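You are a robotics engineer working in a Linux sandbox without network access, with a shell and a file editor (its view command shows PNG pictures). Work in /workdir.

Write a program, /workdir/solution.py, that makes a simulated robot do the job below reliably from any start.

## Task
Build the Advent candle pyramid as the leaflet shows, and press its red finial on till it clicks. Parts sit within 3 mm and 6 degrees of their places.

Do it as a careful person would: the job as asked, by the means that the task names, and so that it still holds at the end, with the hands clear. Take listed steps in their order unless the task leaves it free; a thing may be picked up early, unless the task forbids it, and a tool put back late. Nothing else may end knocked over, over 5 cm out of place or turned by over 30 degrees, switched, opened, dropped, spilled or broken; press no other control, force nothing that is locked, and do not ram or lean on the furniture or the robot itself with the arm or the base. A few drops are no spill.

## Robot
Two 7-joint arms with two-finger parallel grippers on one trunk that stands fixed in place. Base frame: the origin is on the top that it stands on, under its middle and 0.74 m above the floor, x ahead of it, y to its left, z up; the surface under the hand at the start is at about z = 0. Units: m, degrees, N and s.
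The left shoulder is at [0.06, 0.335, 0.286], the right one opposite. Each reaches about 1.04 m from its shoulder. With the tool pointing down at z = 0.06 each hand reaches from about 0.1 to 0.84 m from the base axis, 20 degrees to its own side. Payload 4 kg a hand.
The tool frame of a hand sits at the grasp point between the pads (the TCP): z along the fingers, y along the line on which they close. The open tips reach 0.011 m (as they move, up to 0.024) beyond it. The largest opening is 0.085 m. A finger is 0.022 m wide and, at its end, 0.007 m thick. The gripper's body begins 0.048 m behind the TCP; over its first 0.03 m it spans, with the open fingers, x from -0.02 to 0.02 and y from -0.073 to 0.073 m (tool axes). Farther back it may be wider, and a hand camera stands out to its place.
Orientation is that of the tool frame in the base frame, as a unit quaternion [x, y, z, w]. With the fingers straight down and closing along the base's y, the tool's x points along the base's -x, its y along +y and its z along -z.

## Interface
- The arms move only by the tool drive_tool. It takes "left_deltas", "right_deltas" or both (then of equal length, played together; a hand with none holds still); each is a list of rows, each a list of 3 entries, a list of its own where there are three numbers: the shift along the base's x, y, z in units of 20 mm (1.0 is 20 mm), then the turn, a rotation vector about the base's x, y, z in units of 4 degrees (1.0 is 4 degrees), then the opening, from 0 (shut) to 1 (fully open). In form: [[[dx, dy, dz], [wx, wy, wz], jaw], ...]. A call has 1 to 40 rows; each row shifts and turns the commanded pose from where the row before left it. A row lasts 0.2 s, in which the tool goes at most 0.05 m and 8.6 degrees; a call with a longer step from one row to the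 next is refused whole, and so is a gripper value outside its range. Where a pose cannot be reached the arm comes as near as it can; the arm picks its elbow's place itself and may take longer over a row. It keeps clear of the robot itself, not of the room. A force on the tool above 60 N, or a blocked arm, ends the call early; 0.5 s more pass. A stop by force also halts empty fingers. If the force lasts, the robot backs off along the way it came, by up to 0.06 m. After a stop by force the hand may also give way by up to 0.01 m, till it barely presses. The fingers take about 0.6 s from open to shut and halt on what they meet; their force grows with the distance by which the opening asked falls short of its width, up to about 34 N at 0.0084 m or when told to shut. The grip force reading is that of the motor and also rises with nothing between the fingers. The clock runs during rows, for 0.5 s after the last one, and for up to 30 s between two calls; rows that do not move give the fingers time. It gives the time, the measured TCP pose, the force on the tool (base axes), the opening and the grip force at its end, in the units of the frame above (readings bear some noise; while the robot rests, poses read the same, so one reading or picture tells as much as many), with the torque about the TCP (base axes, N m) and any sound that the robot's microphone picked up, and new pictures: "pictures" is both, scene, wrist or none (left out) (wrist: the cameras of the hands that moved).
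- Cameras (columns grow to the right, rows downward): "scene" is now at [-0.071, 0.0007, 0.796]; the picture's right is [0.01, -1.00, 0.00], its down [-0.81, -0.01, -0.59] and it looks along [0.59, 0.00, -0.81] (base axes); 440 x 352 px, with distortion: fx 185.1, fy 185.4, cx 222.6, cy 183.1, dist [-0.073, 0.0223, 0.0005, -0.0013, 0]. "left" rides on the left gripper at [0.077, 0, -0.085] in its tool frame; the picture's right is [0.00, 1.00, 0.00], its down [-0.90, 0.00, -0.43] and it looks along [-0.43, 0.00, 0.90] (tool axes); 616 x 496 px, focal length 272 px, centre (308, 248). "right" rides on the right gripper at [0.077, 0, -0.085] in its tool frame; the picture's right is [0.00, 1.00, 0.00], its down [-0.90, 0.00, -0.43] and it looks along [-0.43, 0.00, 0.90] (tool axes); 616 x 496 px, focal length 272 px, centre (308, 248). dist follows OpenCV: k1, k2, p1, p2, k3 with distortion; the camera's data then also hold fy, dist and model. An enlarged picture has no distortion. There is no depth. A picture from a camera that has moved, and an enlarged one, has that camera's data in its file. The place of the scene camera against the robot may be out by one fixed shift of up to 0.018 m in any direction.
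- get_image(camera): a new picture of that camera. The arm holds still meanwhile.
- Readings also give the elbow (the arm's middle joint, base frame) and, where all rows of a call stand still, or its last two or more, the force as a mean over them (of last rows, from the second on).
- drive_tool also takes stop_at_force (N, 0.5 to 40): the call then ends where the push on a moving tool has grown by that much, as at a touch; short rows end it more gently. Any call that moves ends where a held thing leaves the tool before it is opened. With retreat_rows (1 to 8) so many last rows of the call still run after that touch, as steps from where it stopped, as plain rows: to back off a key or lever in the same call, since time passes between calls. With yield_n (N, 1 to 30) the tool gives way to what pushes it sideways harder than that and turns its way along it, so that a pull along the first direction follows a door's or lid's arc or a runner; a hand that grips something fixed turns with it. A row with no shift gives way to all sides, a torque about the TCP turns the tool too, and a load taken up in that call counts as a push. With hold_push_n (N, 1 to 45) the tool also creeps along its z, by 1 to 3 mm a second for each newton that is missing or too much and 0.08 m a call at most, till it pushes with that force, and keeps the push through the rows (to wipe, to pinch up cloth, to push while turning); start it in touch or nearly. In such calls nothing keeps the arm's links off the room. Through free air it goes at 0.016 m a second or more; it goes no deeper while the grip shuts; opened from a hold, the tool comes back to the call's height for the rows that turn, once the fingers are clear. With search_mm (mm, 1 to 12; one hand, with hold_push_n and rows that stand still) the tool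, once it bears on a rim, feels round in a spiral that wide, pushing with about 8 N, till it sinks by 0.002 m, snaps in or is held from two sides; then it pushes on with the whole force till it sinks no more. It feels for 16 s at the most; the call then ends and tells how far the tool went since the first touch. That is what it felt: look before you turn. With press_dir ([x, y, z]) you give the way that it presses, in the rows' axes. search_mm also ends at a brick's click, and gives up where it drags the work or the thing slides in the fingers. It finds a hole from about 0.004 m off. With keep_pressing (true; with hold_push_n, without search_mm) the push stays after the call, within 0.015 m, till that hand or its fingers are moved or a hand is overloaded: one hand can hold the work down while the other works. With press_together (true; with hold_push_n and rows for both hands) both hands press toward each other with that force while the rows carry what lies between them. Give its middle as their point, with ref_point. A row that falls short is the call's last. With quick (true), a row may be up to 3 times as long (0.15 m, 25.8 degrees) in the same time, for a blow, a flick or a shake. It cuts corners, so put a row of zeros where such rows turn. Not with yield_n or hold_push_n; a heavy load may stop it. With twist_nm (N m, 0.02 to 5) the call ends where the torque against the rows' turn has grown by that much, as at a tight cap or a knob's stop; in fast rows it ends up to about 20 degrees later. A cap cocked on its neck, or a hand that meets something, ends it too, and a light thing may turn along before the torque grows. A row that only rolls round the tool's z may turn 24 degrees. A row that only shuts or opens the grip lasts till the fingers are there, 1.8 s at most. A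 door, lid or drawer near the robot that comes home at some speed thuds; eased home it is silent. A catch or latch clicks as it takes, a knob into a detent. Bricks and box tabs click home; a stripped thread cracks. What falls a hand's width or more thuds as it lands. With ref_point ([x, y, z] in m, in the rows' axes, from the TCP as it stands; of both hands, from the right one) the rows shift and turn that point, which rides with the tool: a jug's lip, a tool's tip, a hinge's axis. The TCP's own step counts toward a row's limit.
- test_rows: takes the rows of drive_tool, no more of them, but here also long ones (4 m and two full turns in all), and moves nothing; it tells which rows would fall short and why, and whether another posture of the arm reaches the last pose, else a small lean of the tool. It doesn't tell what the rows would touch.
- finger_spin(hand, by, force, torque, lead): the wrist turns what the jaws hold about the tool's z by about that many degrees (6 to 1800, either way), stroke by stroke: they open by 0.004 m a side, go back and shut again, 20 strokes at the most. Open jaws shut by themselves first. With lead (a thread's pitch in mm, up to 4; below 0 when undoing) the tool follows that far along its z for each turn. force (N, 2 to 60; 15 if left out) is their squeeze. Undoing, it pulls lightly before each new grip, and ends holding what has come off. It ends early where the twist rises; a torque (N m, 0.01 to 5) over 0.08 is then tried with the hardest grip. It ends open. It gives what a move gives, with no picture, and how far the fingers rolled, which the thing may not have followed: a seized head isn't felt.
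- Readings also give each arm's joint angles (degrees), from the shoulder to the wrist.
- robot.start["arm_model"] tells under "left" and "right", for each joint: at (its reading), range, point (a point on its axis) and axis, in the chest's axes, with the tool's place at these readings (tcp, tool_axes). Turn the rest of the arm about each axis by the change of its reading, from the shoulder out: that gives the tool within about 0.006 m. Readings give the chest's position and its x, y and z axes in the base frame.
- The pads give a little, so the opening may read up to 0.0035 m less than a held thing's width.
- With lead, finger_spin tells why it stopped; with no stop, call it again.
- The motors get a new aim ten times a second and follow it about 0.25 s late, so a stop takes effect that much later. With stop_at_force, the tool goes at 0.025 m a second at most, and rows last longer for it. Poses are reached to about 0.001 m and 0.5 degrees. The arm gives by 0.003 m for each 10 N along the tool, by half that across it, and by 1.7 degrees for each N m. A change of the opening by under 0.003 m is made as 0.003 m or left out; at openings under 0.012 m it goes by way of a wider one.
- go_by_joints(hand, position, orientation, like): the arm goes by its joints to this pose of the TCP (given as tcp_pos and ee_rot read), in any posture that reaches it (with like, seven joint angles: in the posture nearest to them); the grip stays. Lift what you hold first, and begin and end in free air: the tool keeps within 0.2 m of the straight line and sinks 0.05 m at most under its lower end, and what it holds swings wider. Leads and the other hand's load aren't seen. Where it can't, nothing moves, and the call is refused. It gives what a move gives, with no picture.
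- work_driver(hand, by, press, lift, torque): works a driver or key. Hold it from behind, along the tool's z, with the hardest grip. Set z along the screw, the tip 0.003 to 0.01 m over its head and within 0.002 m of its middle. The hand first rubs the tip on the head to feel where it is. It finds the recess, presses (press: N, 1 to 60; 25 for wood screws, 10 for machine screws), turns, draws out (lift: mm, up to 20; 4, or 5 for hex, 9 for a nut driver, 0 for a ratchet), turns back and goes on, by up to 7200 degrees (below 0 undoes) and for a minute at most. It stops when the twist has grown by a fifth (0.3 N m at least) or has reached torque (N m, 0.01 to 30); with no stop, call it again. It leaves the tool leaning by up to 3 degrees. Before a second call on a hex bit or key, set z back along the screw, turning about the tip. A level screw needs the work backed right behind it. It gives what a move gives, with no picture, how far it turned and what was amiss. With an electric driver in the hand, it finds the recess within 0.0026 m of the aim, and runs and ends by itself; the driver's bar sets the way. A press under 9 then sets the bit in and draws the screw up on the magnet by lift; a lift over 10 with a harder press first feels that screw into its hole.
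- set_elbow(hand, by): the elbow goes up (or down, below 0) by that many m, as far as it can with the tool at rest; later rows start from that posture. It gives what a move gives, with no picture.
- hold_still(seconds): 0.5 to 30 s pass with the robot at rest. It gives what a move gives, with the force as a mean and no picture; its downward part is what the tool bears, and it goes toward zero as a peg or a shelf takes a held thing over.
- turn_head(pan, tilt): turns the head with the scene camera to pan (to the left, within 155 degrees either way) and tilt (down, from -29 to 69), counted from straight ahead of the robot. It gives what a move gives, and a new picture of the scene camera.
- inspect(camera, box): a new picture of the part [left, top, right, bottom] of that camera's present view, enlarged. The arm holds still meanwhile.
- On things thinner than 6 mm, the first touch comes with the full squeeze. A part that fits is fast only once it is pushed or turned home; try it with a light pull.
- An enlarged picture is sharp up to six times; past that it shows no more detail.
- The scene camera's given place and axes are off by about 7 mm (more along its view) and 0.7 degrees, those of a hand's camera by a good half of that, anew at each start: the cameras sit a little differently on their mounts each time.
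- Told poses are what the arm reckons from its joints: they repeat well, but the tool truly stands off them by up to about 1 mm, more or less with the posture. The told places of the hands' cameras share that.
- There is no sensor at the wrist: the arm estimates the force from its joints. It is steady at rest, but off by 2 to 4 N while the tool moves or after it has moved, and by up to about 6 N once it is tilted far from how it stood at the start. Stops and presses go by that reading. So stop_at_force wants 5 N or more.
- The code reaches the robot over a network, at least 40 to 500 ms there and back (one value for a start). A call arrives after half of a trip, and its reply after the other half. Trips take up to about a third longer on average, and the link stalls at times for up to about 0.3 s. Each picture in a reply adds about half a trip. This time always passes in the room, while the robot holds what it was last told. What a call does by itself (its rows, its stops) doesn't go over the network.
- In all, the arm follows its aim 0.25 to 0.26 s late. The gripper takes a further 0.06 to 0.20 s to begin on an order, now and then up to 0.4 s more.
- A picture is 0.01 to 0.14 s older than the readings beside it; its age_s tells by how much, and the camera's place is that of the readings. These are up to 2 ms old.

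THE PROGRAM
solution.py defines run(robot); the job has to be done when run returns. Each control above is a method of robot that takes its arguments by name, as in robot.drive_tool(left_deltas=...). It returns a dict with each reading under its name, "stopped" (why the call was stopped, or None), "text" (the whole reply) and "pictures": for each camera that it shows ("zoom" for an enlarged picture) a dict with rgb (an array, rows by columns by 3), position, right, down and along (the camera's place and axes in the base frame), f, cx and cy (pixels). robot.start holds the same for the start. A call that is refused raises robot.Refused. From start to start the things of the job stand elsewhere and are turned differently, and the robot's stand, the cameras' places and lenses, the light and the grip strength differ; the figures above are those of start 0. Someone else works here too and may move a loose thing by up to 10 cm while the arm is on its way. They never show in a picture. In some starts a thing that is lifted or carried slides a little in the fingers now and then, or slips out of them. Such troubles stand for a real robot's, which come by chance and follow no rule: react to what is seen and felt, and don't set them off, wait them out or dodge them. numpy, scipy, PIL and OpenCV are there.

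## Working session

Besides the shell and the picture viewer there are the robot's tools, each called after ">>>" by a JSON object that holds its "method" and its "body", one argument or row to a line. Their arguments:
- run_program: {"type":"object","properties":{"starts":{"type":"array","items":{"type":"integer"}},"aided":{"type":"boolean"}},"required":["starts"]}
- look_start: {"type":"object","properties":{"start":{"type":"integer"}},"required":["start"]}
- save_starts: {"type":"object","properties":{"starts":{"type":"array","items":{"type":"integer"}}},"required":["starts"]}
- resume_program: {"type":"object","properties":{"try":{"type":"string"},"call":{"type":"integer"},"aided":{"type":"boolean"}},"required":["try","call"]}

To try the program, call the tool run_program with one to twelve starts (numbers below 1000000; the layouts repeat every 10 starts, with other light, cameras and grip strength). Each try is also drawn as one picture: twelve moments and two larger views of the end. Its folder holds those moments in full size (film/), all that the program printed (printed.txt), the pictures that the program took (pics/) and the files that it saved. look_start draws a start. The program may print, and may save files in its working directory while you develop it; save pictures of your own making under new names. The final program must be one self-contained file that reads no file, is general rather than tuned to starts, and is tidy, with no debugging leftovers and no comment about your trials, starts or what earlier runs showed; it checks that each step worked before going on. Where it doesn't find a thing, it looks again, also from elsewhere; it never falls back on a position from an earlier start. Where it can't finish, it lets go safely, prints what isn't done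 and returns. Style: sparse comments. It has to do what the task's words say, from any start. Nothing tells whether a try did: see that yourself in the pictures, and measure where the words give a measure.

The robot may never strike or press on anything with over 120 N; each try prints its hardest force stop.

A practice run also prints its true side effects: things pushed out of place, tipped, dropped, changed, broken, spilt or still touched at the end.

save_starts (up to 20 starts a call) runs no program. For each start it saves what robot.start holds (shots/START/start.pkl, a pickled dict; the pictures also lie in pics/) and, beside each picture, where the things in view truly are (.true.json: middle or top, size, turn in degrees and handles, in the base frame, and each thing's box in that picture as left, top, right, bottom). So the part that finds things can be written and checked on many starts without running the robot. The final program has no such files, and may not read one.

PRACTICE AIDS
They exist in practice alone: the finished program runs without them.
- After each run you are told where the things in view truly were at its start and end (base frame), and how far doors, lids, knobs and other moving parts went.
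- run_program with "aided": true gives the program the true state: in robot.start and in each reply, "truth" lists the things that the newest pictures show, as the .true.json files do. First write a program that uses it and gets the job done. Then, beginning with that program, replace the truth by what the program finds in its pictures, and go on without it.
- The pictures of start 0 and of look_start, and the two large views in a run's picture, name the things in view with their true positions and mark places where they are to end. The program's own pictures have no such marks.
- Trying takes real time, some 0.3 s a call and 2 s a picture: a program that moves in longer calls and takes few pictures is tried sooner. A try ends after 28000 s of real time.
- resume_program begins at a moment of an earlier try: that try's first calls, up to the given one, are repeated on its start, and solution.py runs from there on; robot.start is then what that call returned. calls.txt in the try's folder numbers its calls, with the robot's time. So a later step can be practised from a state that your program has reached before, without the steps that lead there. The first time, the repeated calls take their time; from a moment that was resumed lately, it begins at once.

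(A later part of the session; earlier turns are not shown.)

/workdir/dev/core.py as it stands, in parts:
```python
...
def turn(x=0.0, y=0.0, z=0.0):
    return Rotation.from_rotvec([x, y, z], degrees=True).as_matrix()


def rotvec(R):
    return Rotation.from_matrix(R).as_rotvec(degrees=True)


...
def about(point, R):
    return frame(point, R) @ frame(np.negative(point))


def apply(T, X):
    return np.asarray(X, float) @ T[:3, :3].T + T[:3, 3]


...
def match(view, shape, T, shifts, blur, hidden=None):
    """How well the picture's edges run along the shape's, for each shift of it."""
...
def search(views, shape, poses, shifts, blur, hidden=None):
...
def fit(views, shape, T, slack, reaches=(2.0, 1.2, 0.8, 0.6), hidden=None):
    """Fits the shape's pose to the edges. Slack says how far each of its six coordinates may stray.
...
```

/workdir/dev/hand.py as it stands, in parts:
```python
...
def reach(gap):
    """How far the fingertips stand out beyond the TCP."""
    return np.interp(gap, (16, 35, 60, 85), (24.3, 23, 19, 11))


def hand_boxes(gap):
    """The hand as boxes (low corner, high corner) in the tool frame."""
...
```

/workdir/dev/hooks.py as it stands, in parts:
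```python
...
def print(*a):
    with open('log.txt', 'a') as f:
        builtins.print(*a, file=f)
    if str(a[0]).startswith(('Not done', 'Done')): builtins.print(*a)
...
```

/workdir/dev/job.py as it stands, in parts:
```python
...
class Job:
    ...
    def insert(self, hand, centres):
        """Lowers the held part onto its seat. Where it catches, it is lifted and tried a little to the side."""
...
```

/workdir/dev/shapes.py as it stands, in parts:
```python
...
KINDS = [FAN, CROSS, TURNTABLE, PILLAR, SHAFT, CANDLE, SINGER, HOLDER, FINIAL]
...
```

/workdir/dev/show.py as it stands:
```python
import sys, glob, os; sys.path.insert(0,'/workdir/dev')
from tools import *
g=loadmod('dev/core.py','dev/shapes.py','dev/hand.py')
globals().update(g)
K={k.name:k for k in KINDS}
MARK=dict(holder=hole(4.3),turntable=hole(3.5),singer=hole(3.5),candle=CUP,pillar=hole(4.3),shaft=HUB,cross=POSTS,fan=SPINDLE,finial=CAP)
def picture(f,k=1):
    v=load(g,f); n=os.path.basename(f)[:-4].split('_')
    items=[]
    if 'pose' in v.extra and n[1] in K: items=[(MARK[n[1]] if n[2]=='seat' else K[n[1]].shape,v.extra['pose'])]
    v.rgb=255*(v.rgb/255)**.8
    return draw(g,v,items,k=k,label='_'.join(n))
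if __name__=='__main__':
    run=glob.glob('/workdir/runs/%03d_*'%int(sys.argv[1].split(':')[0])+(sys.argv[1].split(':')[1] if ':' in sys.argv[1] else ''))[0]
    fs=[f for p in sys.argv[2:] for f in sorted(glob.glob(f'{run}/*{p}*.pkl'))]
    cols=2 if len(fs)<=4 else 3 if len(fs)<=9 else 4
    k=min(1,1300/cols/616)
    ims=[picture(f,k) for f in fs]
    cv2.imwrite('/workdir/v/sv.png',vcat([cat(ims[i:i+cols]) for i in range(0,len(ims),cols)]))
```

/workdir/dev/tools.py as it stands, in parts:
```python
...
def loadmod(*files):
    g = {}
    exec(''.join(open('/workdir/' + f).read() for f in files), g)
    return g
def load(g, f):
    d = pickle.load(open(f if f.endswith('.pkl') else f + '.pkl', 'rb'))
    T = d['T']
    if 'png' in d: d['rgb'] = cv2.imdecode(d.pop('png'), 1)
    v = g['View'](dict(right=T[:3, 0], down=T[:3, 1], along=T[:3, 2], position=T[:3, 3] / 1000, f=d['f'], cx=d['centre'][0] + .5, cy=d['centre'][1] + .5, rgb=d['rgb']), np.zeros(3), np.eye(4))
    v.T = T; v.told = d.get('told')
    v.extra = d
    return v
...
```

>>> {"method": "run_program", "body": {
  "starts": [5,9,14],
  "aided": true
}}

```text
start 5: the program ran to its end; ended at 760 s after 543 calls; force stops 0; side effects: none; picture: runs/021_start5/film.png
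truly, at the start (base frame, m): pyramid base middle [0.525, -0.052, 0.01], turned 71.0 degrees; pyramid turntable middle [0.443, -0.336, 0.026], turned 89.0 degrees; carol singer middle [0.588, -0.39, 0.037], turned 89.0 degrees; carol singer middle [0.588, -0.338, 0.037], turned 89.0 degrees; carol singer middle [0.589, -0.286, 0.037], turned 89.0 degrees; turned pillar middle [0.353, -0.387, 0.076], turned 89.0 degrees; brass candle holder middle [0.533, -0.389, 0.02], turned 89.0 degrees; turned pillar middle [0.353, -0.335, 0.076], turned 89.0 degrees; brass candle holder middle [0.533, -0.337, 0.02], turned 89.0 degrees; turned pillar middle [0.354, -0.283, 0.076], turned 89.0 degrees; brass candle holder middle [0.534, -0.285, 0.02], turned 89.0 degrees; turned pillar middle [0.355, -0.231, 0.076], turned 89.0 degrees; brass candle holder middle [0.535, -0.233, 0.02], turned 89.0 degrees; pyramid shaft middle [0.445, -0.232, 0.085], turned 89.0 degrees; red pyramid candle middle [0.355, 0.198, 0.038], turned 95.0 degrees; red pyramid candle middle [0.41, 0.202, 0.038], turned 95.0 degrees
truly, at the end (base frame, m): pyramid base middle [0.525, -0.052, 0.01], turned 71.0 degrees; pyramid turntable middle [0.525, -0.052, 0.03], turned 64.0 degrees; carol singer middle [0.499, -0.07, 0.052], turned -50.0 degrees; carol singer middle [0.523, -0.02, 0.052], turned -172.0 degrees; turned pillar middle [0.503, -0.117, 0.08], turned 85.0 degrees; turned pillar middle [0.46, -0.03, 0.08], turned 40.0 degrees; turned pillar middle [0.547, 0.012, 0.08], turned 130.0 degrees; red pyramid candle middle [0.561, -0.124, 0.058], turned 91.0 degrees; red pyramid candle middle [0.453, -0.087, 0.058], turned 91.0 degrees; red pyramid candle middle [0.489, 0.019, 0.058], turned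 91.0 degrees; red pyramid candle middle [0.597, -0.017, 0.058], turned 91.0 degrees; pyramid cross piece middle [0.525, -0.051, 0.145], turned 161.0 degrees; fan wheel middle [0.525, -0.052, 0.177], turned 107.0 degrees; red finial middle [0.525, -0.052, 0.205], turned 100.0 degrees; figure board middle [0.469, -0.31, 0.008], turned 89.0 degrees; fan board middle [0.467, 0.307, 0.018], turned 95.0 degrees
Done: the pyramid stands and its finial has clicked.

start 9: the program ran to its end; ended at 717 s after 559 calls; force stops 0; side effects: none; picture: runs/021_start9/film.png
truly, at the start (base frame, m): pyramid base middle [0.507, -0.025, 0.01], turned 81.0 degrees; pyramid turntable middle [0.445, -0.336, 0.026], turned 90.0 degrees; carol singer middle [0.59, -0.388, 0.037], turned 90.0 degrees; carol singer middle [0.59, -0.336, 0.037], turned 90.0 degrees; carol singer middle [0.59, -0.284, 0.037], turned 90.0 degrees; turned pillar middle [0.355, -0.388, 0.076], turned 90.0 degrees; brass candle holder middle [0.535, -0.388, 0.02], turned 90.0 degrees; turned pillar middle [0.355, -0.336, 0.076], turned 90.0 degrees; brass candle holder middle [0.535, -0.336, 0.02], turned 90.0 degrees; turned pillar middle [0.355, -0.284, 0.076], turned 90.0 degrees; brass candle holder middle [0.535, -0.284, 0.02], turned 90.0 degrees; turned pillar middle [0.355, -0.232, 0.076], turned 90.0 degrees; brass candle holder middle [0.535, -0.232, 0.02], turned 90.0 degrees; pyramid shaft middle [0.445, -0.232, 0.085], turned 90.0 degrees; red pyramid candle middle [0.35, 0.213, 0.038], turned 93.0 degrees; red pyramid candle middle [0.405, 0.215, 0.038], turned 93.0 degrees
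truly, at the end (base frame, m): pyramid base middle [0.507, -0.025, 0.01], turned 81.0 degrees; pyramid turntable middle [0.508, -0.025, 0.03], turned 80.0 degrees; carol singer middle [0.488, -0.049, 0.052], turned -39.0 degrees; carol singer middle [0.496, 0.005, 0.052], turned -160.0 degrees; turned pillar middle [0.497, -0.092, 0.08], turned 95.0 degrees; brass candle holder middle [0.442, -0.072, 0.024], turned 96.0 degrees; turned pillar middle [0.44, -0.014, 0.08], turned 51.0 degrees; turned pillar middle [0.518, 0.042, 0.08], turned 141.0 degrees; red pyramid candle middle [0.555, -0.091, 0.058], turned 99.0 degrees; red pyramid candle middle [0.443, -0.072, 0.058], turned 99.0 degrees; red pyramid candle middle [0.46, 0.04, 0.058], turned 99.0 degrees; red pyramid candle middle [0.571, 0.022, 0.058], turned 99.0 degrees; pyramid cross piece middle [0.508, -0.025, 0.145], turned 170.0 degrees; fan wheel middle [0.508, -0.025, 0.177], turned 81.0 degrees; red finial middle [0.508, -0.025, 0.205], turned 101.0 degrees; fan board middle [0.465, 0.318, 0.018], turned 93.0 degrees
Done: the pyramid stands and its finial has clicked.

start 14: the program ran to its end; ended at 733 s after 539 calls; force stops 0; side effects: none; picture: runs/021_start14/film.png
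truly, at the start (base frame, m): pyramid base middle [0.506, -0.035, 0.01], turned 75.0 degrees; pyramid turntable middle [0.457, -0.336, 0.026], turned 92.0 degrees; carol singer middle [0.604, -0.383, 0.037], turned 92.0 degrees; carol singer middle [0.602, -0.331, 0.037], turned 92.0 degrees; carol singer middle [0.6, -0.279, 0.037], turned 92.0 degrees; turned pillar middle [0.369, -0.391, 0.076], turned 92.0 degrees; brass candle holder middle [0.549, -0.385, 0.02], turned 92.0 degrees; turned pillar middle [0.367, -0.339, 0.076], turned 92.0 degrees; brass candle holder middle [0.547, -0.333, 0.02], turned 92.0 degrees; turned pillar middle [0.365, -0.287, 0.076], turned 92.0 degrees; brass candle holder middle [0.545, -0.281, 0.02], turned 92.0 degrees; turned pillar middle [0.364, -0.235, 0.076], turned 92.0 degrees; brass candle holder middle [0.544, -0.229, 0.02], turned 92.0 degrees; pyramid shaft middle [0.454, -0.232, 0.085], turned 92.0 degrees; red pyramid candle middle [0.351, 0.197, 0.038], turned 93.0 degrees; red pyramid candle middle [0.406, 0.2, 0.038], turned 93.0 degrees
truly, at the end (base frame, m): pyramid base middle [0.506, -0.035, 0.01], turned 75.0 degrees; pyramid turntable middle [0.506, -0.034, 0.03], turned 76.0 degrees; carol singer middle [0.484, -0.057, 0.052], turned -44.0 degrees; turned pillar middle [0.489, -0.101, 0.08], turned 92.0 degrees; brass candle holder middle [0.436, -0.075, 0.024], turned 92.0 degrees; turned pillar middle [0.44, -0.017, 0.08], turned 137.0 degrees; turned pillar middle [0.524, 0.031, 0.08], turned 137.0 degrees; red pyramid candle middle [0.546, -0.104, 0.058], turned 94.0 degrees; red pyramid candle middle [0.436, -0.076, 0.058], turned 94.0 degrees; red pyramid candle middle [0.466, 0.034, 0.058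], turned 94.0 degrees; red pyramid candle middle [0.575, 0.006, 0.058], turned 94.0 degrees; pyramid cross piece middle [0.506, -0.035, 0.145], turned 165.0 degrees; fan wheel middle [0.506, -0.034, 0.177], turned 75.0 degrees; red finial middle [0.506, -0.034, 0.205], turned 97.0 degrees; figure board middle [0.481, -0.309, 0.008], turned 92.0 degrees; fan board middle [0.465, 0.303, 0.018], turned 93.0 degrees
Done: the pyramid stands and its finial has clicked.
```

```bash
cd /workdir && cp dev/job.py dev/job_v2a.py; for s in 5 9 14; do echo == $s; grep -E "^(base|cal|found|Trouble|SLID)|^   \[" runs/021_start$s/log.txt | cut -c1-200 | grep -v "row's line" | head -20; grep -c stuck <(ls runs/021_start$s); done; grep -E "check (turn|singer|fan|cross)|^(turntable|singer|shaft|fan|cross)|seat yaw|insert" runs/021_start5/log.txt | sed -n '/^turntable/,/^shaft/p' | head -30; sed -n '/^shaft/,$p' runs/021_start5/log.txt | cut -c1-190
```

```text
== 5
base left [524.  -53.5  20. ] yaw -18.0 score 0.76
cal left 31 [ -1.46  -2.15   2.5    0.02   0.03  -0.16 525.25 -52.17 -18.76] 0.186
base right [526.75 -49.67  20.  ] yaw -18.8 score 0.80
cal right 33 [  4.21   1.39   1.94   0.23  -0.24   0.37 525.66 -51.61 -18.81] 0.207
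found 20 can 0.78 fan 0.76 can 0.75 can 0.67 hol 0.67 can 0.66 tur 0.64 hol 0.64 hol 0.64 fin 0.63 sin 0.63 pil 0.61 pil 0.61 cro 0.60 hol 0.59 pil 0.59 sin 0.58 sin 0.57 pil 0.54 sha 0.48
   [539 drive_tool] heard: snap
3
== 9
base left [502.5 -21.5  20. ] yaw -10.0 score 0.73
cal left 55 [  5.75  -1.92   4.45   0.35  -0.12  -0.18 506.77 -25.84  -9.26] 0.164
base right [508.27 -28.34  20.  ] yaw -9.3 score 0.81
cal right 61 [  1.07  -1.16   1.68  -0.18  -0.36  -0.1  507.31 -26.22  -9.25] 0.103
found 20 fan 0.78 can 0.76 can 0.74 can 0.72 can 0.69 fin 0.68 hol 0.68 tur 0.66 hol 0.66 sin 0.66 hol 0.62 cro 0.62 pil 0.61 sin 0.61 hol 0.61 sin 0.61 pil 0.61 pil 0.58 pil 0.56 sha 0.50
   [555 drive_tool] heard: snap
0
== 14
base left [505.5 -36.   20. ] yaw -16.0 score 0.78
cal left 42 [ -2.36  -0.41  -1.    -0.16   0.34  -0.55 505.74 -35.07 -14.64] 0.205
base right [503.24 -39.07  20.  ] yaw -14.6 score 0.75
cal right 45 [ -2.12  -2.36   5.63   0.31  -0.25  -0.23 505.58 -34.91 -14.5 ] 0.129
found 20 fan 0.78 can 0.77 can 0.73 hol 0.69 hol 0.68 can 0.67 can 0.66 tur 0.66 sin 0.66 pil 0.64 hol 0.64 hol 0.63 fin 0.63 cro 0.62 pil 0.62 pil 0.60 sin 0.60 sin 0.57 pil 0.56 sha 0.49
   [535 drive_tool] heard: snap
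0
turntable call 138
 seat yaw -199 [525.78 -51.05  20.  ] moved [ 0.11  0.55 -0.  ] score 0.94 share 0.99
 insert gate 11 [ 0.38  0.03 13.7 ] -> [0.38 0.53 0.2 ] [-1.8  0.7  5.4] False
 check turntable off [ 0.55  0.18 -0.  ] error 0.2
singer call 161
 seat yaw -199 [556.51 -61.82  30.99] moved [ 0.04  0.02 -0.  ] score 0.87 share 0.96
 insert gate 6.5 [ 0.18 -0.03  9.91] -> [0.94 0.18 4.71] [-2.8 -0.3 11.4] False
 insert gate 6.5 [ 1.28 -0.03 10.01] -> [ 1.48  0.17 -1.39] [-2.   0.3  4.3] False
 check singer off [-0.89 -0.94 -0.  ] error 2.1
singer call 188
 seat yaw -79 [521.38 -19.95  31.  ] moved [ 1.28  0.07 -0.  ] score 0.85 share 0.95
 seat yaw -79 [521.01 -20.25  30.99] moved [-0.37 -0.31 -0.  ] score 0.85 share 0.94
 insert gate 6.5 [-0.04  0.1   9.21] -> [0.29 0.77 5.31] [-2.4  0.1  3.1] True
 insert gate 6.5 [ 1.46 -0.1   9.31] -> [1.19 0.57 5.41] [-1.5  1.2  0.5] True
 insert gate 6.5 [0.76 1.   9.41] -> [ 0.65  1.04 -0.69] [-1.4  1.1  5.5] False
 check singer off [ 2.43 -0.24 -0.  ] error 2.4
singer call 222
 seat yaw -289 [499.66 -70.28  31.  ] moved [-2.41  2.14 -0.  ] score 0.88 share 0.97
 seat yaw -289 [499.44 -69.52  30.99] moved [-0.21  0.76 -0.  ] score 0.89 share 0.97
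 insert gate 6.5 [-0.22 -0.27  9.61] -> [-0.22  0.33 -0.59] [-0.7  0.3  5.5] False
 check singer off [-2.82  3.42 -0.01] error 2.1
 seat yaw 176 [453.59 -87.69  23.97] moved [-0.47 -1.07 -0.04] score 0.65 share 0.68
 seat yaw 176 [453.5  -87.52  23.93] moved [-0.08  0.16 -0.04] score 0.60 share 0.63
 insert gate 15 [-0.37 -0.04 18.07] -> [-0.37  0.24 -0.53] [0.3 0.7 3.9] False
 seat yaw 176 [ 560.9  -123.99   23.98] moved [-0.41 -0.4  -0.03] score 0.64 share 0.62
 seat yaw 176 [ 560.74 -123.99   23.94] moved [-0.16  0.   -0.04] score 0.64 share 0.67
 insert gate 15 [-0.17 -0.11 17.96] -> [ 0.43  0.19 -0.54] [ 0.8 -0.2  3.1] False
 seat yaw 176 [489.25  19.71  23.98] moved [-0.65 -0.87 -0.02] score 0.66 share 0.66
 seat yaw 176 [489.63  19.84  23.95] moved [ 0.38  0.13 -0.03] score 0.63 share 0.60
 insert gate 15 [ 0.11 -0.11 17.75] -> [ 0.11 -0.51 -0.25] [0.2 1.2 1.6] False
shaft call 436
 measure shaft [ 445.44 -231.41   16.01] moved [ 0.44 -0.41  0.01] yaw 0.0 score 0.63 share 0.74
 closed yaw -180 lean 0 gap 7.2 [-2.8  0.   2.3] off [0.36 0.01 0.2 ]
 seat yaw -184 [525.92 -51.99  51.  ] moved [-0.3  -0.56  0.  ] score 0.79 share 0.91
 seat yaw -185 [525.79 -51.43  51.  ] moved [-0.13  0.56  0.  ] score 0.78 share 0.90
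 grip [ -0.58  -0.   110.5 ] moved [ 0.   -0.44  0.63] [-0.04  0.23 -0.  ] score 0.48 share 0.51 gap 7.2 | slid [-6.55 -0.48  5.65] [ 0.02 -3.83 -0.  ] 0.50 vs 0.50 share 0.36
 insert gate 12 [-0.29 -0.1  15.4 ] -> [-0.19  0.2  -0.1 ] [-1.3  1.9  5.6] False
 measure shaft [525.51 -51.81  51.  ] moved [-0.28 -0.38  0.  ] yaw -4.0 score 0.43 share 0.60
 check shaft off [-0.71 -0.39  0.  ] error 0.0
cross call 458
 measure cross [536.74 270.14  25.96] moved [-0.26  1.14 -0.04] yaw 4.5 score 0.77 share 0.86
 closed yaw 140 lean 0 gap 44.8 [1.4 1.1 0.9] off [ 0.36 -0.34  0.74]
 seat yaw 206 [524.93 -51.99 140.06] moved [-0.73 -0.39  0.06] score 0.61 share 0.51
 seat yaw 206 [524.   -53.21 162.76] moved [-0.93 -1.22  0.01] score 0.64 share 0.87
 grip [-0.49  0.   23.3 ] moved [ 0.   -0.05  0.83] [-0.01  0.26  0.24] score 0.71 share 0.65 gap 44.8 | slid [ 0.56 -0.07  0.21] [0.   0.31 0.24] 0.73 vs 0.73 share 0.77
 insert gate 59.5 [-0.01 -0.18 62.74] -> [-0.21  0.22 26.54] [0.4 0.9 1.8] False
 insert gate 22.7 [-0.21  0.22 26.54] -> [-0.51  0.02 14.04] [1.1 0.3 1.2] False
 insert gate 11 [-0.13  0.16 14.94] -> [-0.24  0.21  0.04] [1.5 0.7 3.1] False
 measure cross [525.15 -51.28 140.08] moved [0.22 0.71 0.03] yaw 71.4 score 0.72 share 0.72
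 check cross off [-0.51  0.32  0.06] error -0.2
fan call 482
 measure fan [402.37 341.98  16.16] moved [1.37 0.98 0.16] yaw 22.3 score 0.85 share 0.61
 closed yaw 187 lean 0 gap 18.0 [0.9 0.2 1.9] off [-0.37 -0.08  0.33]
 seat yaw 200 [525.04 -51.74 162.71] moved [-0.62 -0.13  0.01] score 0.61 share 0.82
 grip [ 0.39 -0.   39.5 ] moved [-0.   -0.23 -0.35] [ 0.05  0.11 -0.09] score 0.69 share 0.54 gap 18.0 | slid [-0.07 -0.21 -0.27] [ 0.05  0.1  -0.09] 0.70 vs 0.70 share 0.53
 insert gate 37 [-0.12 -0.2  39.69] -> [ 0.58 -0.2   0.39] [1.4 0.7 4.1] False
 measure fan [525.2  -51.94 162.83] moved [ 0.16 -0.2   0.12] yaw 35.2 score 0.71 share 0.50
 check fan off [-0.47 -0.33  0.01] error 0.0
finial call 507
 measure finial [589.36 347.06  16.01] moved [0.36 2.06 0.01] yaw -0.0 score 0.69 share 0.90
 closed yaw 180 lean 0 gap 16.8 [2.  0.3 2.3] off [ 0.34 -0.26 -0.65]
 seat yaw 186 [524.55 -52.21 190.23] moved [-0.65 -0.27  0.02] score 0.54 share 0.76
 grip [-0.24 -0.   25.6 ] moved [-0.   -0.02  0.17] [ 0.  -1.1  0. ] score 0.62 share 0.83 gap 16.8 | slid [-0.4 -0.   1.2] [ 0.01 -0.01  0.  ] 0.65 vs 0.65 share 0.73
 insert gate 9.3 [-0.39 -0.06 12.87] -> [ 0.52 -0.96  1.97] [0.1 0.  7.8] False
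 measure finial [523.98 -52.24 190.25] moved [-0.57 -0.03  0.02] yaw 5.2 score 0.72 share 0.77
 check finial off [-1.22 -0.3   0.02] error 0.0
 press [-0.03 -0.5   6.09] [1.5 1.3 0.7]
 press [ 0.07 -0.6   3.69] [1.3 1.4 1.2]
 press [-0.03 -0.5   2.79] [0.9 1.3 1.3]
 press [ 0.07 -0.6   1.09] [1.1 1.  1.3]
 press [ 0.12 -0.6   0.79] [0.9 1.  3.1]
 press [ 0.42 -0.1   0.59] [0.8 0.7 6.1]
 press [ 0.67 -0.54  0.89] [0.8 0.8 7.1]
 press [ 0.07 -0.94  0.59] [1.  0.9 8.5]
   [539 drive_tool] heard: snap
 press [ 0.62 -0.19 -0.5 ] [1.  0.8 9.8]
 measure finial [524.8  -51.93 190.24] moved [0.82 0.3  0.01] yaw 5.2 score 0.68 share 0.90
 check finial off [-0.4   0.    0.02] error 0.0
Done: the pyramid stands and its finial has clicked.
```

```bash
cd /workdir && cat > dev/stats.py <<'EOF'
import sys, glob, re, numpy as np, collections as C
np.set_printoptions(precision=2, suppress=True, linewidth=200)
S=C.defaultdict(lambda: C.defaultdict(list))
vec=lambda s:[np.array(v.split(),float) for v in re.findall(r'\[([-\d\. e]+)\]',s)]
for r in sys.argv[1:]:
  for d in sorted(glob.glob('/workdir/runs/%03d_*'%int(r))):
    kind=None; notes=[]; placed=False
    for l in open(d+'/log.txt'):
        m=re.match(r'(\w+) call',l)
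        if m: kind=m[1]; placed=False
        if l.startswith(('Trouble','SLID','Not done')): notes.append('%s:%s'%(kind,l.strip()[:70]))
        if not kind: continue
        K=S[kind]
        if l.startswith(' measure'): K['after' if placed else 'pick'].append(float(re.search(r'score (\S+)',l)[1]))
        if l.startswith(' seat'): K['seat'].append(float(re.search(r'score (\S+)',l)[1]))
        if l.startswith(' grip'):
            m=re.search(r'(\S+) vs (\S+)',l); K['slid'].append(float(m[1])-float(m[2])); K['y'].append(vec(l)[1][1]); K['n'].append(1)
        if l.startswith(' insert'):
            placed=True; v=vec(l); K['ins'].append(1); K['F'].append(v[2][2])
        if l.startswith(' closed') and placed: K['regrip'].append(1)
        if l.startswith(' check'): K['off'].append(np.hypot(*vec(l)[0][:2])); K['err'].append(float(re.search(r'error (\S+)',l)[1]))
    if notes: print(d.split('/')[-1], ' | '.join(notes[:8]))
for k,K in S.items():
    f=lambda n,g:'%.2f'%g(K[n]) if K[n] else '-'
    print('%-9s n %3d ins %3d regrip %d | min pick %s seat %s after %s | slid max %s | y sd %s | off max %s err sd %s max %s | F max %s'%(k,len(K['n']),len(K['ins']),len(K['regrip']),f('pick',min),f('seat',min),f('after',min),f('slid',max),f('y',np.std),f('off',max),f('err',np.std),f('err',lambda x:np.abs(x).max()),f('F',max)))
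EOF
python3 dev/stats.py 21; grep -A9 "^singer" runs/021_start5/log.txt | grep -E "grip|closed|measure" | cut -c1-200
```

```text
holder    n  12 ins  12 regrip 0 | min pick 0.54 seat 0.94 after 0.61 | slid max 0.02 | y sd 0.42 | off max 0.80 err sd 0.00 max 0.00 | F max 5.90
turntable n   3 ins   3 regrip 0 | min pick 0.70 seat 0.92 after 0.75 | slid max 0.00 | y sd 0.30 | off max 0.58 err sd 0.14 max 0.20 | F max 5.40
singer    n   9 ins  12 regrip 2 | min pick 0.69 seat 0.84 after 0.69 | slid max 0.02 | y sd 0.57 | off max 4.43 err sd 47.87 max 163.60 | F max 11.40
candle    n  12 ins  12 regrip 0 | min pick 0.74 seat 0.60 after 0.67 | slid max 0.00 | y sd 0.23 | off max 1.47 err sd 0.00 max 0.00 | F max 4.00
pillar    n  12 ins  12 regrip 0 | min pick 0.58 seat 0.86 after 0.57 | slid max 0.00 | y sd 0.29 | off max 0.80 err sd 0.00 max 0.00 | F max 5.60
shaft     n   3 ins   3 regrip 0 | min pick 0.63 seat 0.77 after 0.43 | slid max 0.00 | y sd 0.24 | off max 1.37 err sd 0.00 max 0.00 | F max 5.60
cross     n   3 ins   9 regrip 0 | min pick 0.77 seat 0.60 after 0.69 | slid max 0.00 | y sd 0.16 | off max 0.81 err sd 0.21 max 0.40 | F max 3.20
fan       n   3 ins   3 regrip 0 | min pick 0.83 seat 0.60 after 0.68 | slid max 0.00 | y sd 0.18 | off max 0.79 err sd 0.17 max 0.40 | F max 5.40
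finial    n   3 ins   3 regrip 0 | min pick 0.65 seat 0.49 after 0.67 | slid max 0.01 | y sd 0.17 | off max 1.26 err sd 0.00 max 0.00 | F max 7.80
 measure singer [ 589.49 -285.13   16.  ] moved [ 0.49 -0.13  0.  ] yaw -0.0 score 0.71 share 0.77
 measure singer [ 590.16 -285.09   16.  ] moved [0.67 0.04 0.  ] yaw 0.0 score 0.71 share 0.77
 closed yaw -180 lean 0 gap 18.0 [-0.7  2.   3.1] off [0.04 0.39 0.74]
 grip [-0.14  0.   48.4 ] moved [ 0.   -1.21 -0.95] [-0.02  0.58  0.  ] score 0.48 share 0.53 gap 18.0 | slid [ 0.91 -1.38 -0.89] [-0.01  1.93 -0.  ] 0.54 vs 0.53 share 0.52
 measure singer [555.58 -62.78  30.99] moved [-0.93 -0.96 -0.01] yaw -19.0 score 0.72 share 0.65
 measure singer [ 588.97 -337.83   16.  ] moved [-0.03 -0.83  0.  ] yaw 0.0 score 0.69 share 0.76
 measure singer [ 589.29 -337.31   16.02] moved [0.32 0.52 0.02] yaw 0.0 score 0.71 share 0.77
 closed yaw -180 lean 0 gap 18.0 [-0.5  1.6  0.6] off [-0.29  0.41  0.34]
 grip [ 0.1  0.  48. ] moved [ 0.   -1.21 -0.44] [-0.03  0.64  0.  ] score 0.52 share 0.52 gap 18.0 | slid [ 0.04 -1.21 -0.38] [-0.03  0.77  0.  ] 0.57 vs 0.57 share 0.52
 measure singer [ 588.18 -389.61   16.02] moved [-0.82 -0.61  0.02] yaw -0.0 score 0.70 share 0.80
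 closed yaw -150 lean 0 gap 18.0 [-1.9  1.3  3.9] off [0.02 0.01 0.14]
 grip [-0.11 -0.   47.8 ] moved [-0.   -0.68 -0.08] [-0.07  0.65  0.  ] score 0.49 share 0.73 gap 18.0 | slid [ 0.16 -0.68 -0.35] [-0.06  0.6  -0.  ] 0.52 vs 0.51 share 0.72
 measure singer [499.25 -69.    30.99] moved [-0.19  0.52  0.  ] yaw -139.0 score 0.69 share 0.74
```

```bash
cd /workdir && for s in 5 9 14; do grep -E "^ grip|^[a-z]+ call" runs/021_start$s/log.txt | python3 -c "
import sys,re
o=[]
for l in sys.stdin:
    if 'call' in l: k=l[:3]
    else: o.append(k+' '+re.findall(r'\[([^\]]+)\]',l)[1].split()[1])
print(' '.join(o))"; done; sed -i "s/items=\[(MARK\[n\[1\]\] if/items=[((g[v.extra['mark'][0]] if v.extra.get('mark') else MARK[n[1]]) if/" dev/show.py; python3 dev/show.py 21:5 singer_grip holder_grip; python3 -c "
import cv2
im=cv2.imread('/workdir/v/sv.png'); print(im.shape)"
```

```text
hol -0.75 hol -0.77 hol -0.76 hol -0.75 tur -0.56 sin -1.21 sin -1.21 sin -0.68 can -0.23 can -0.21 can -0.05 can -0.06 pil -0.4 pil -0.43 pil -0.15 pil -0.7 sha -0.44 cro -0.05 fan -0.23 fin -0.02
hol -0.03 hol -0.03 hol -0.03 hol -0.04 tur -0.03 sin -0. sin -0.04 sin 0.04 can -0.23 can -0.27 can 0.07 can -0.19 pil -0.19 pil -0.16 pil 0.05 pil 0.31 sha -0.08 cro -0.13 fan -0.21 fin -0.09
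hol 0.23 hol 0.25 hol 0.24 hol 0.21 tur 0.14 sin 0.17 sin 0.3 sin 0.24 can 0.21 can 0.33 can 0.21 can 0.38 pil -0.42 pil 0.31 pil -0.29 pil -0.05 sha 0.14 cro 0.25 fan 0.16 fin 0.29
(1059, 1311, 3)
```

View /workdir/v/sv.png

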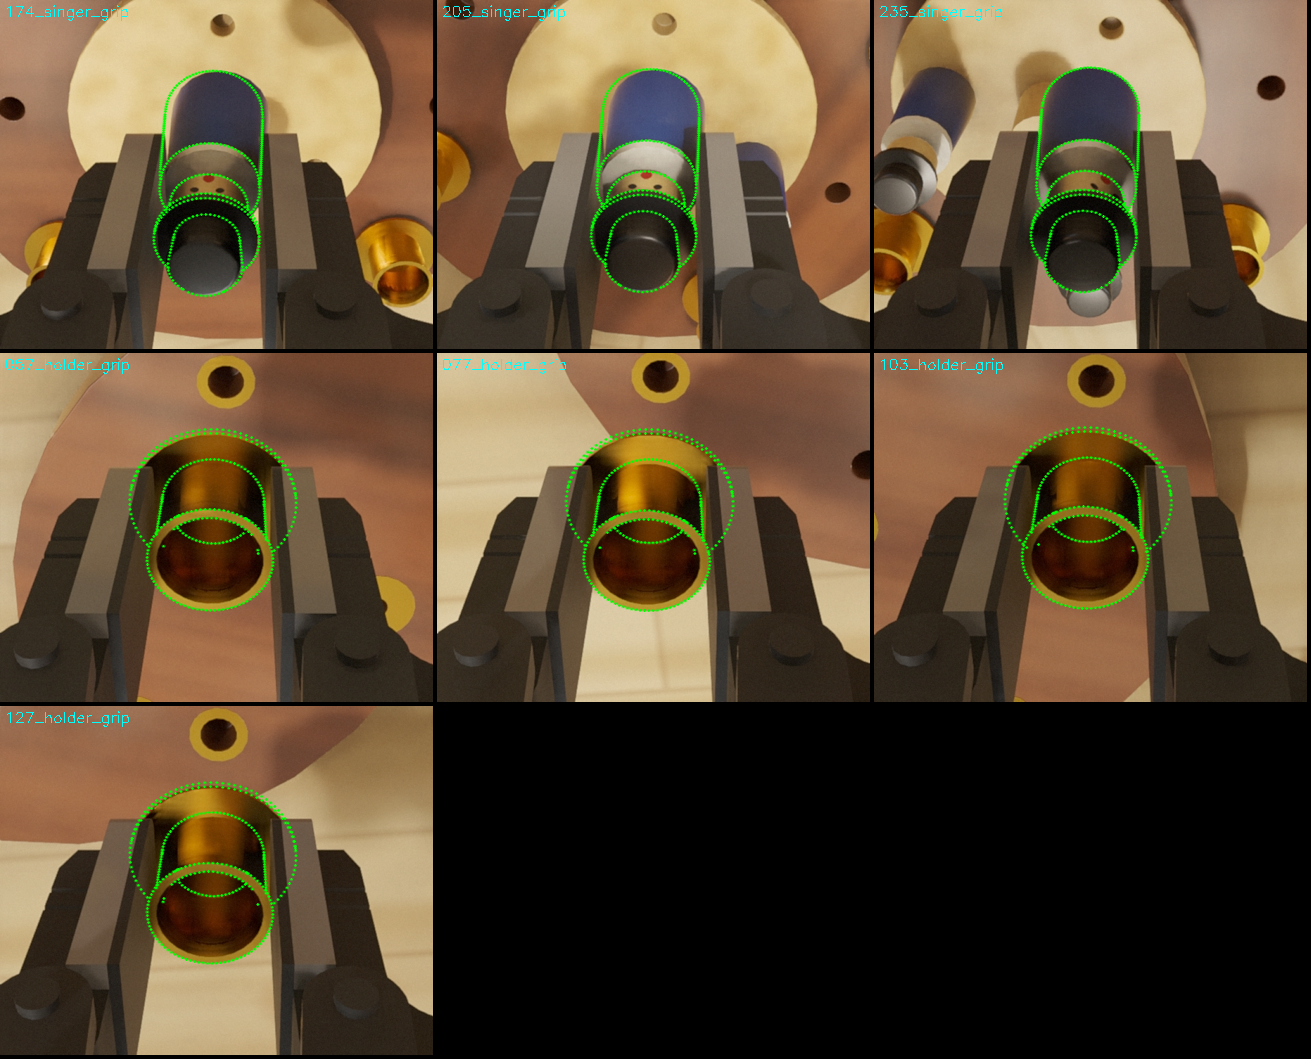

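```bash
cd /workdir && cat > dev/t_roll.py <<'EOF'
import sys, glob, os; sys.path.insert(0,'/workdir/dev')
from tools import *
g=loadmod('dev/core.py','dev/shapes.py','dev/hand.py'); globals().update(g)
K={k.name:k for k in KINDS}
def hid(gap):
    def hidden(X, view):
        eye=view.eye
        t = (hand_boxes(gap + 1)[:5, :, None] - eye) / (X - eye + 1e-9)
        return (t.min(1).max(2) < np.minimum(t.max(1).min(2), 1)).any(0)
    return hidden
for d in sorted(glob.glob('runs/021_*')):
    o=[]
    for f in sorted(glob.glob(d+'/*_grip.pkl')):
        v=load(g,f); kind=K[os.path.basename(f).split('_')[1]]; grip=v.extra['before']; h=hid(v.extra['gap'])
        if kind.radius>40: continue
        rolls=[about((0,0,reach(kind.width)),turn(x=a))@grip for a in (0,-1.5,1.5,-3,3)]
        G,score=search([v],kind.shape,rolls,np.outer((0,-1,1),(0,1,0)),1,h)
        G,share=fit([v],kind.shape,G,(0.02,1,3,1.5,1,0),hidden=h)
        pad=apply(G,(0,0,kind.tip))
        o.append('%s foot %.1f pad %.1f roll %.1f sh %.2f'%(kind.name[:3],G[1,3],pad[1],rotvec(G[:3,:3]@grip[:3,:3].T)[0],share))
    print(d); print(' | '.join(o))
EOF
python3 dev/t_roll.py
```

```text
runs/021_start14
hol foot 0.2 pad 0.2 roll 0.2 sh 0.63 | hol foot 0.3 pad 0.3 roll -0.1 sh 0.64 | hol foot 0.2 pad 0.2 roll 0.1 sh 0.65 | hol foot 0.0 pad 0.1 roll 0.6 sh 0.68 | sin foot 0.1 pad 0.2 roll 0.3 sh 0.74 | sin foot 0.4 pad 0.3 roll -0.4 sh 0.75 | sin foot 0.2 pad 0.3 roll 0.1 sh 0.72 | can foot 0.1 pad 0.3 roll 0.3 sh 0.69 | can foot 0.4 pad 0.3 roll -0.1 sh 0.70 | can foot 0.2 pad 0.3 roll 0.2 sh 0.71 | can foot 0.4 pad 0.3 roll -0.2 sh 0.69 | pil foot -0.6 pad 0.2 roll 0.4 sh 0.72 | pil foot 0.4 pad 0.2 roll -0.1 sh 0.63 | pil foot -0.4 pad 0.2 roll 0.3 sh 0.70 | pil foot -0.1 pad 0.2 roll 0.2 sh 0.67 | sha foot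 0.1 pad 0.2 roll 0.1 sh 0.67 | fin foot 0.3 pad 0.3 roll -0.0 sh 0.84
runs/021_start5
hol foot -0.8 pad -0.8 roll 0.1 sh 0.64 | hol foot -0.7 pad -0.7 roll -0.4 sh 0.62 | hol foot -0.7 pad -0.7 roll -0.3 sh 0.65 | hol foot -0.8 pad -0.8 roll 0.0 sh 0.63 | sin foot 0.4 pad -0.6 roll -2.3 sh 0.69 | sin foot 0.2 pad -0.6 roll -1.9 sh 0.71 | sin foot -0.6 pad -0.7 roll -0.3 sh 0.73 | can foot -0.3 pad -0.2 roll 0.2 sh 0.69 | can foot -0.2 pad -0.1 roll 0.2 sh 0.70 | can foot 0.0 pad -0.1 roll -0.2 sh 0.72 | can foot 0.1 pad -0.1 roll -0.2 sh 0.71 | pil foot -0.0 pad -0.8 roll -0.5 sh 0.59 | pil foot -0.2 pad -0.7 roll -0.3 sh 0.68 | pil foot 0.2 pad -0.7 roll -0.5 sh 0.74 | pil foot -0.7 pad -0.8 roll -0.1 sh 0.62 | sha foot -0.5 pad -0.4 roll 0.0 sh 0.44 | fin foot -0.0 pad -0.0 roll 0.1 sh 0.83
runs/021_start9
hol foot -0.1 pad -0.0 roll 0.2 sh 0.67 | hol foot 0.0 pad -0.0 roll -0.2 sh 0.66 | hol foot 0.0 pad -0.0 roll -0.2 sh 0.63 | hol foot 0.0 pad -0.0 roll -0.2 sh 0.68 | sin foot 0.0 pad -0.0 roll -0.1 sh 0.71 | sin foot -0.0 pad -0.0 roll -0.0 sh 0.70 | sin foot 0.1 pad -0.0 roll -0.4 sh 0.68 | can foot -0.3 pad -0.1 roll 0.4 sh 0.73 | can foot -0.4 pad -0.1 roll 0.4 sh 0.70 | can foot 0.1 pad -0.0 roll -0.3 sh 0.62 | can foot -0.3 pad -0.0 roll 0.4 sh 0.54 | pil foot -0.3 pad -0.0 roll 0.2 sh 0.67 | pil foot -0.3 pad -0.0 roll 0.2 sh 0.63 | pil foot 0.1 pad 0.0 roll -0.0 sh 0.75 | pil foot 0.4 pad 0.0 roll -0.2 sh 0.65 | sha foot -0.1 pad -0.1 roll 0.0 sh 0.67 | fin foot -0.1 pad -0.1 roll 0.1 sh 0.76
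```

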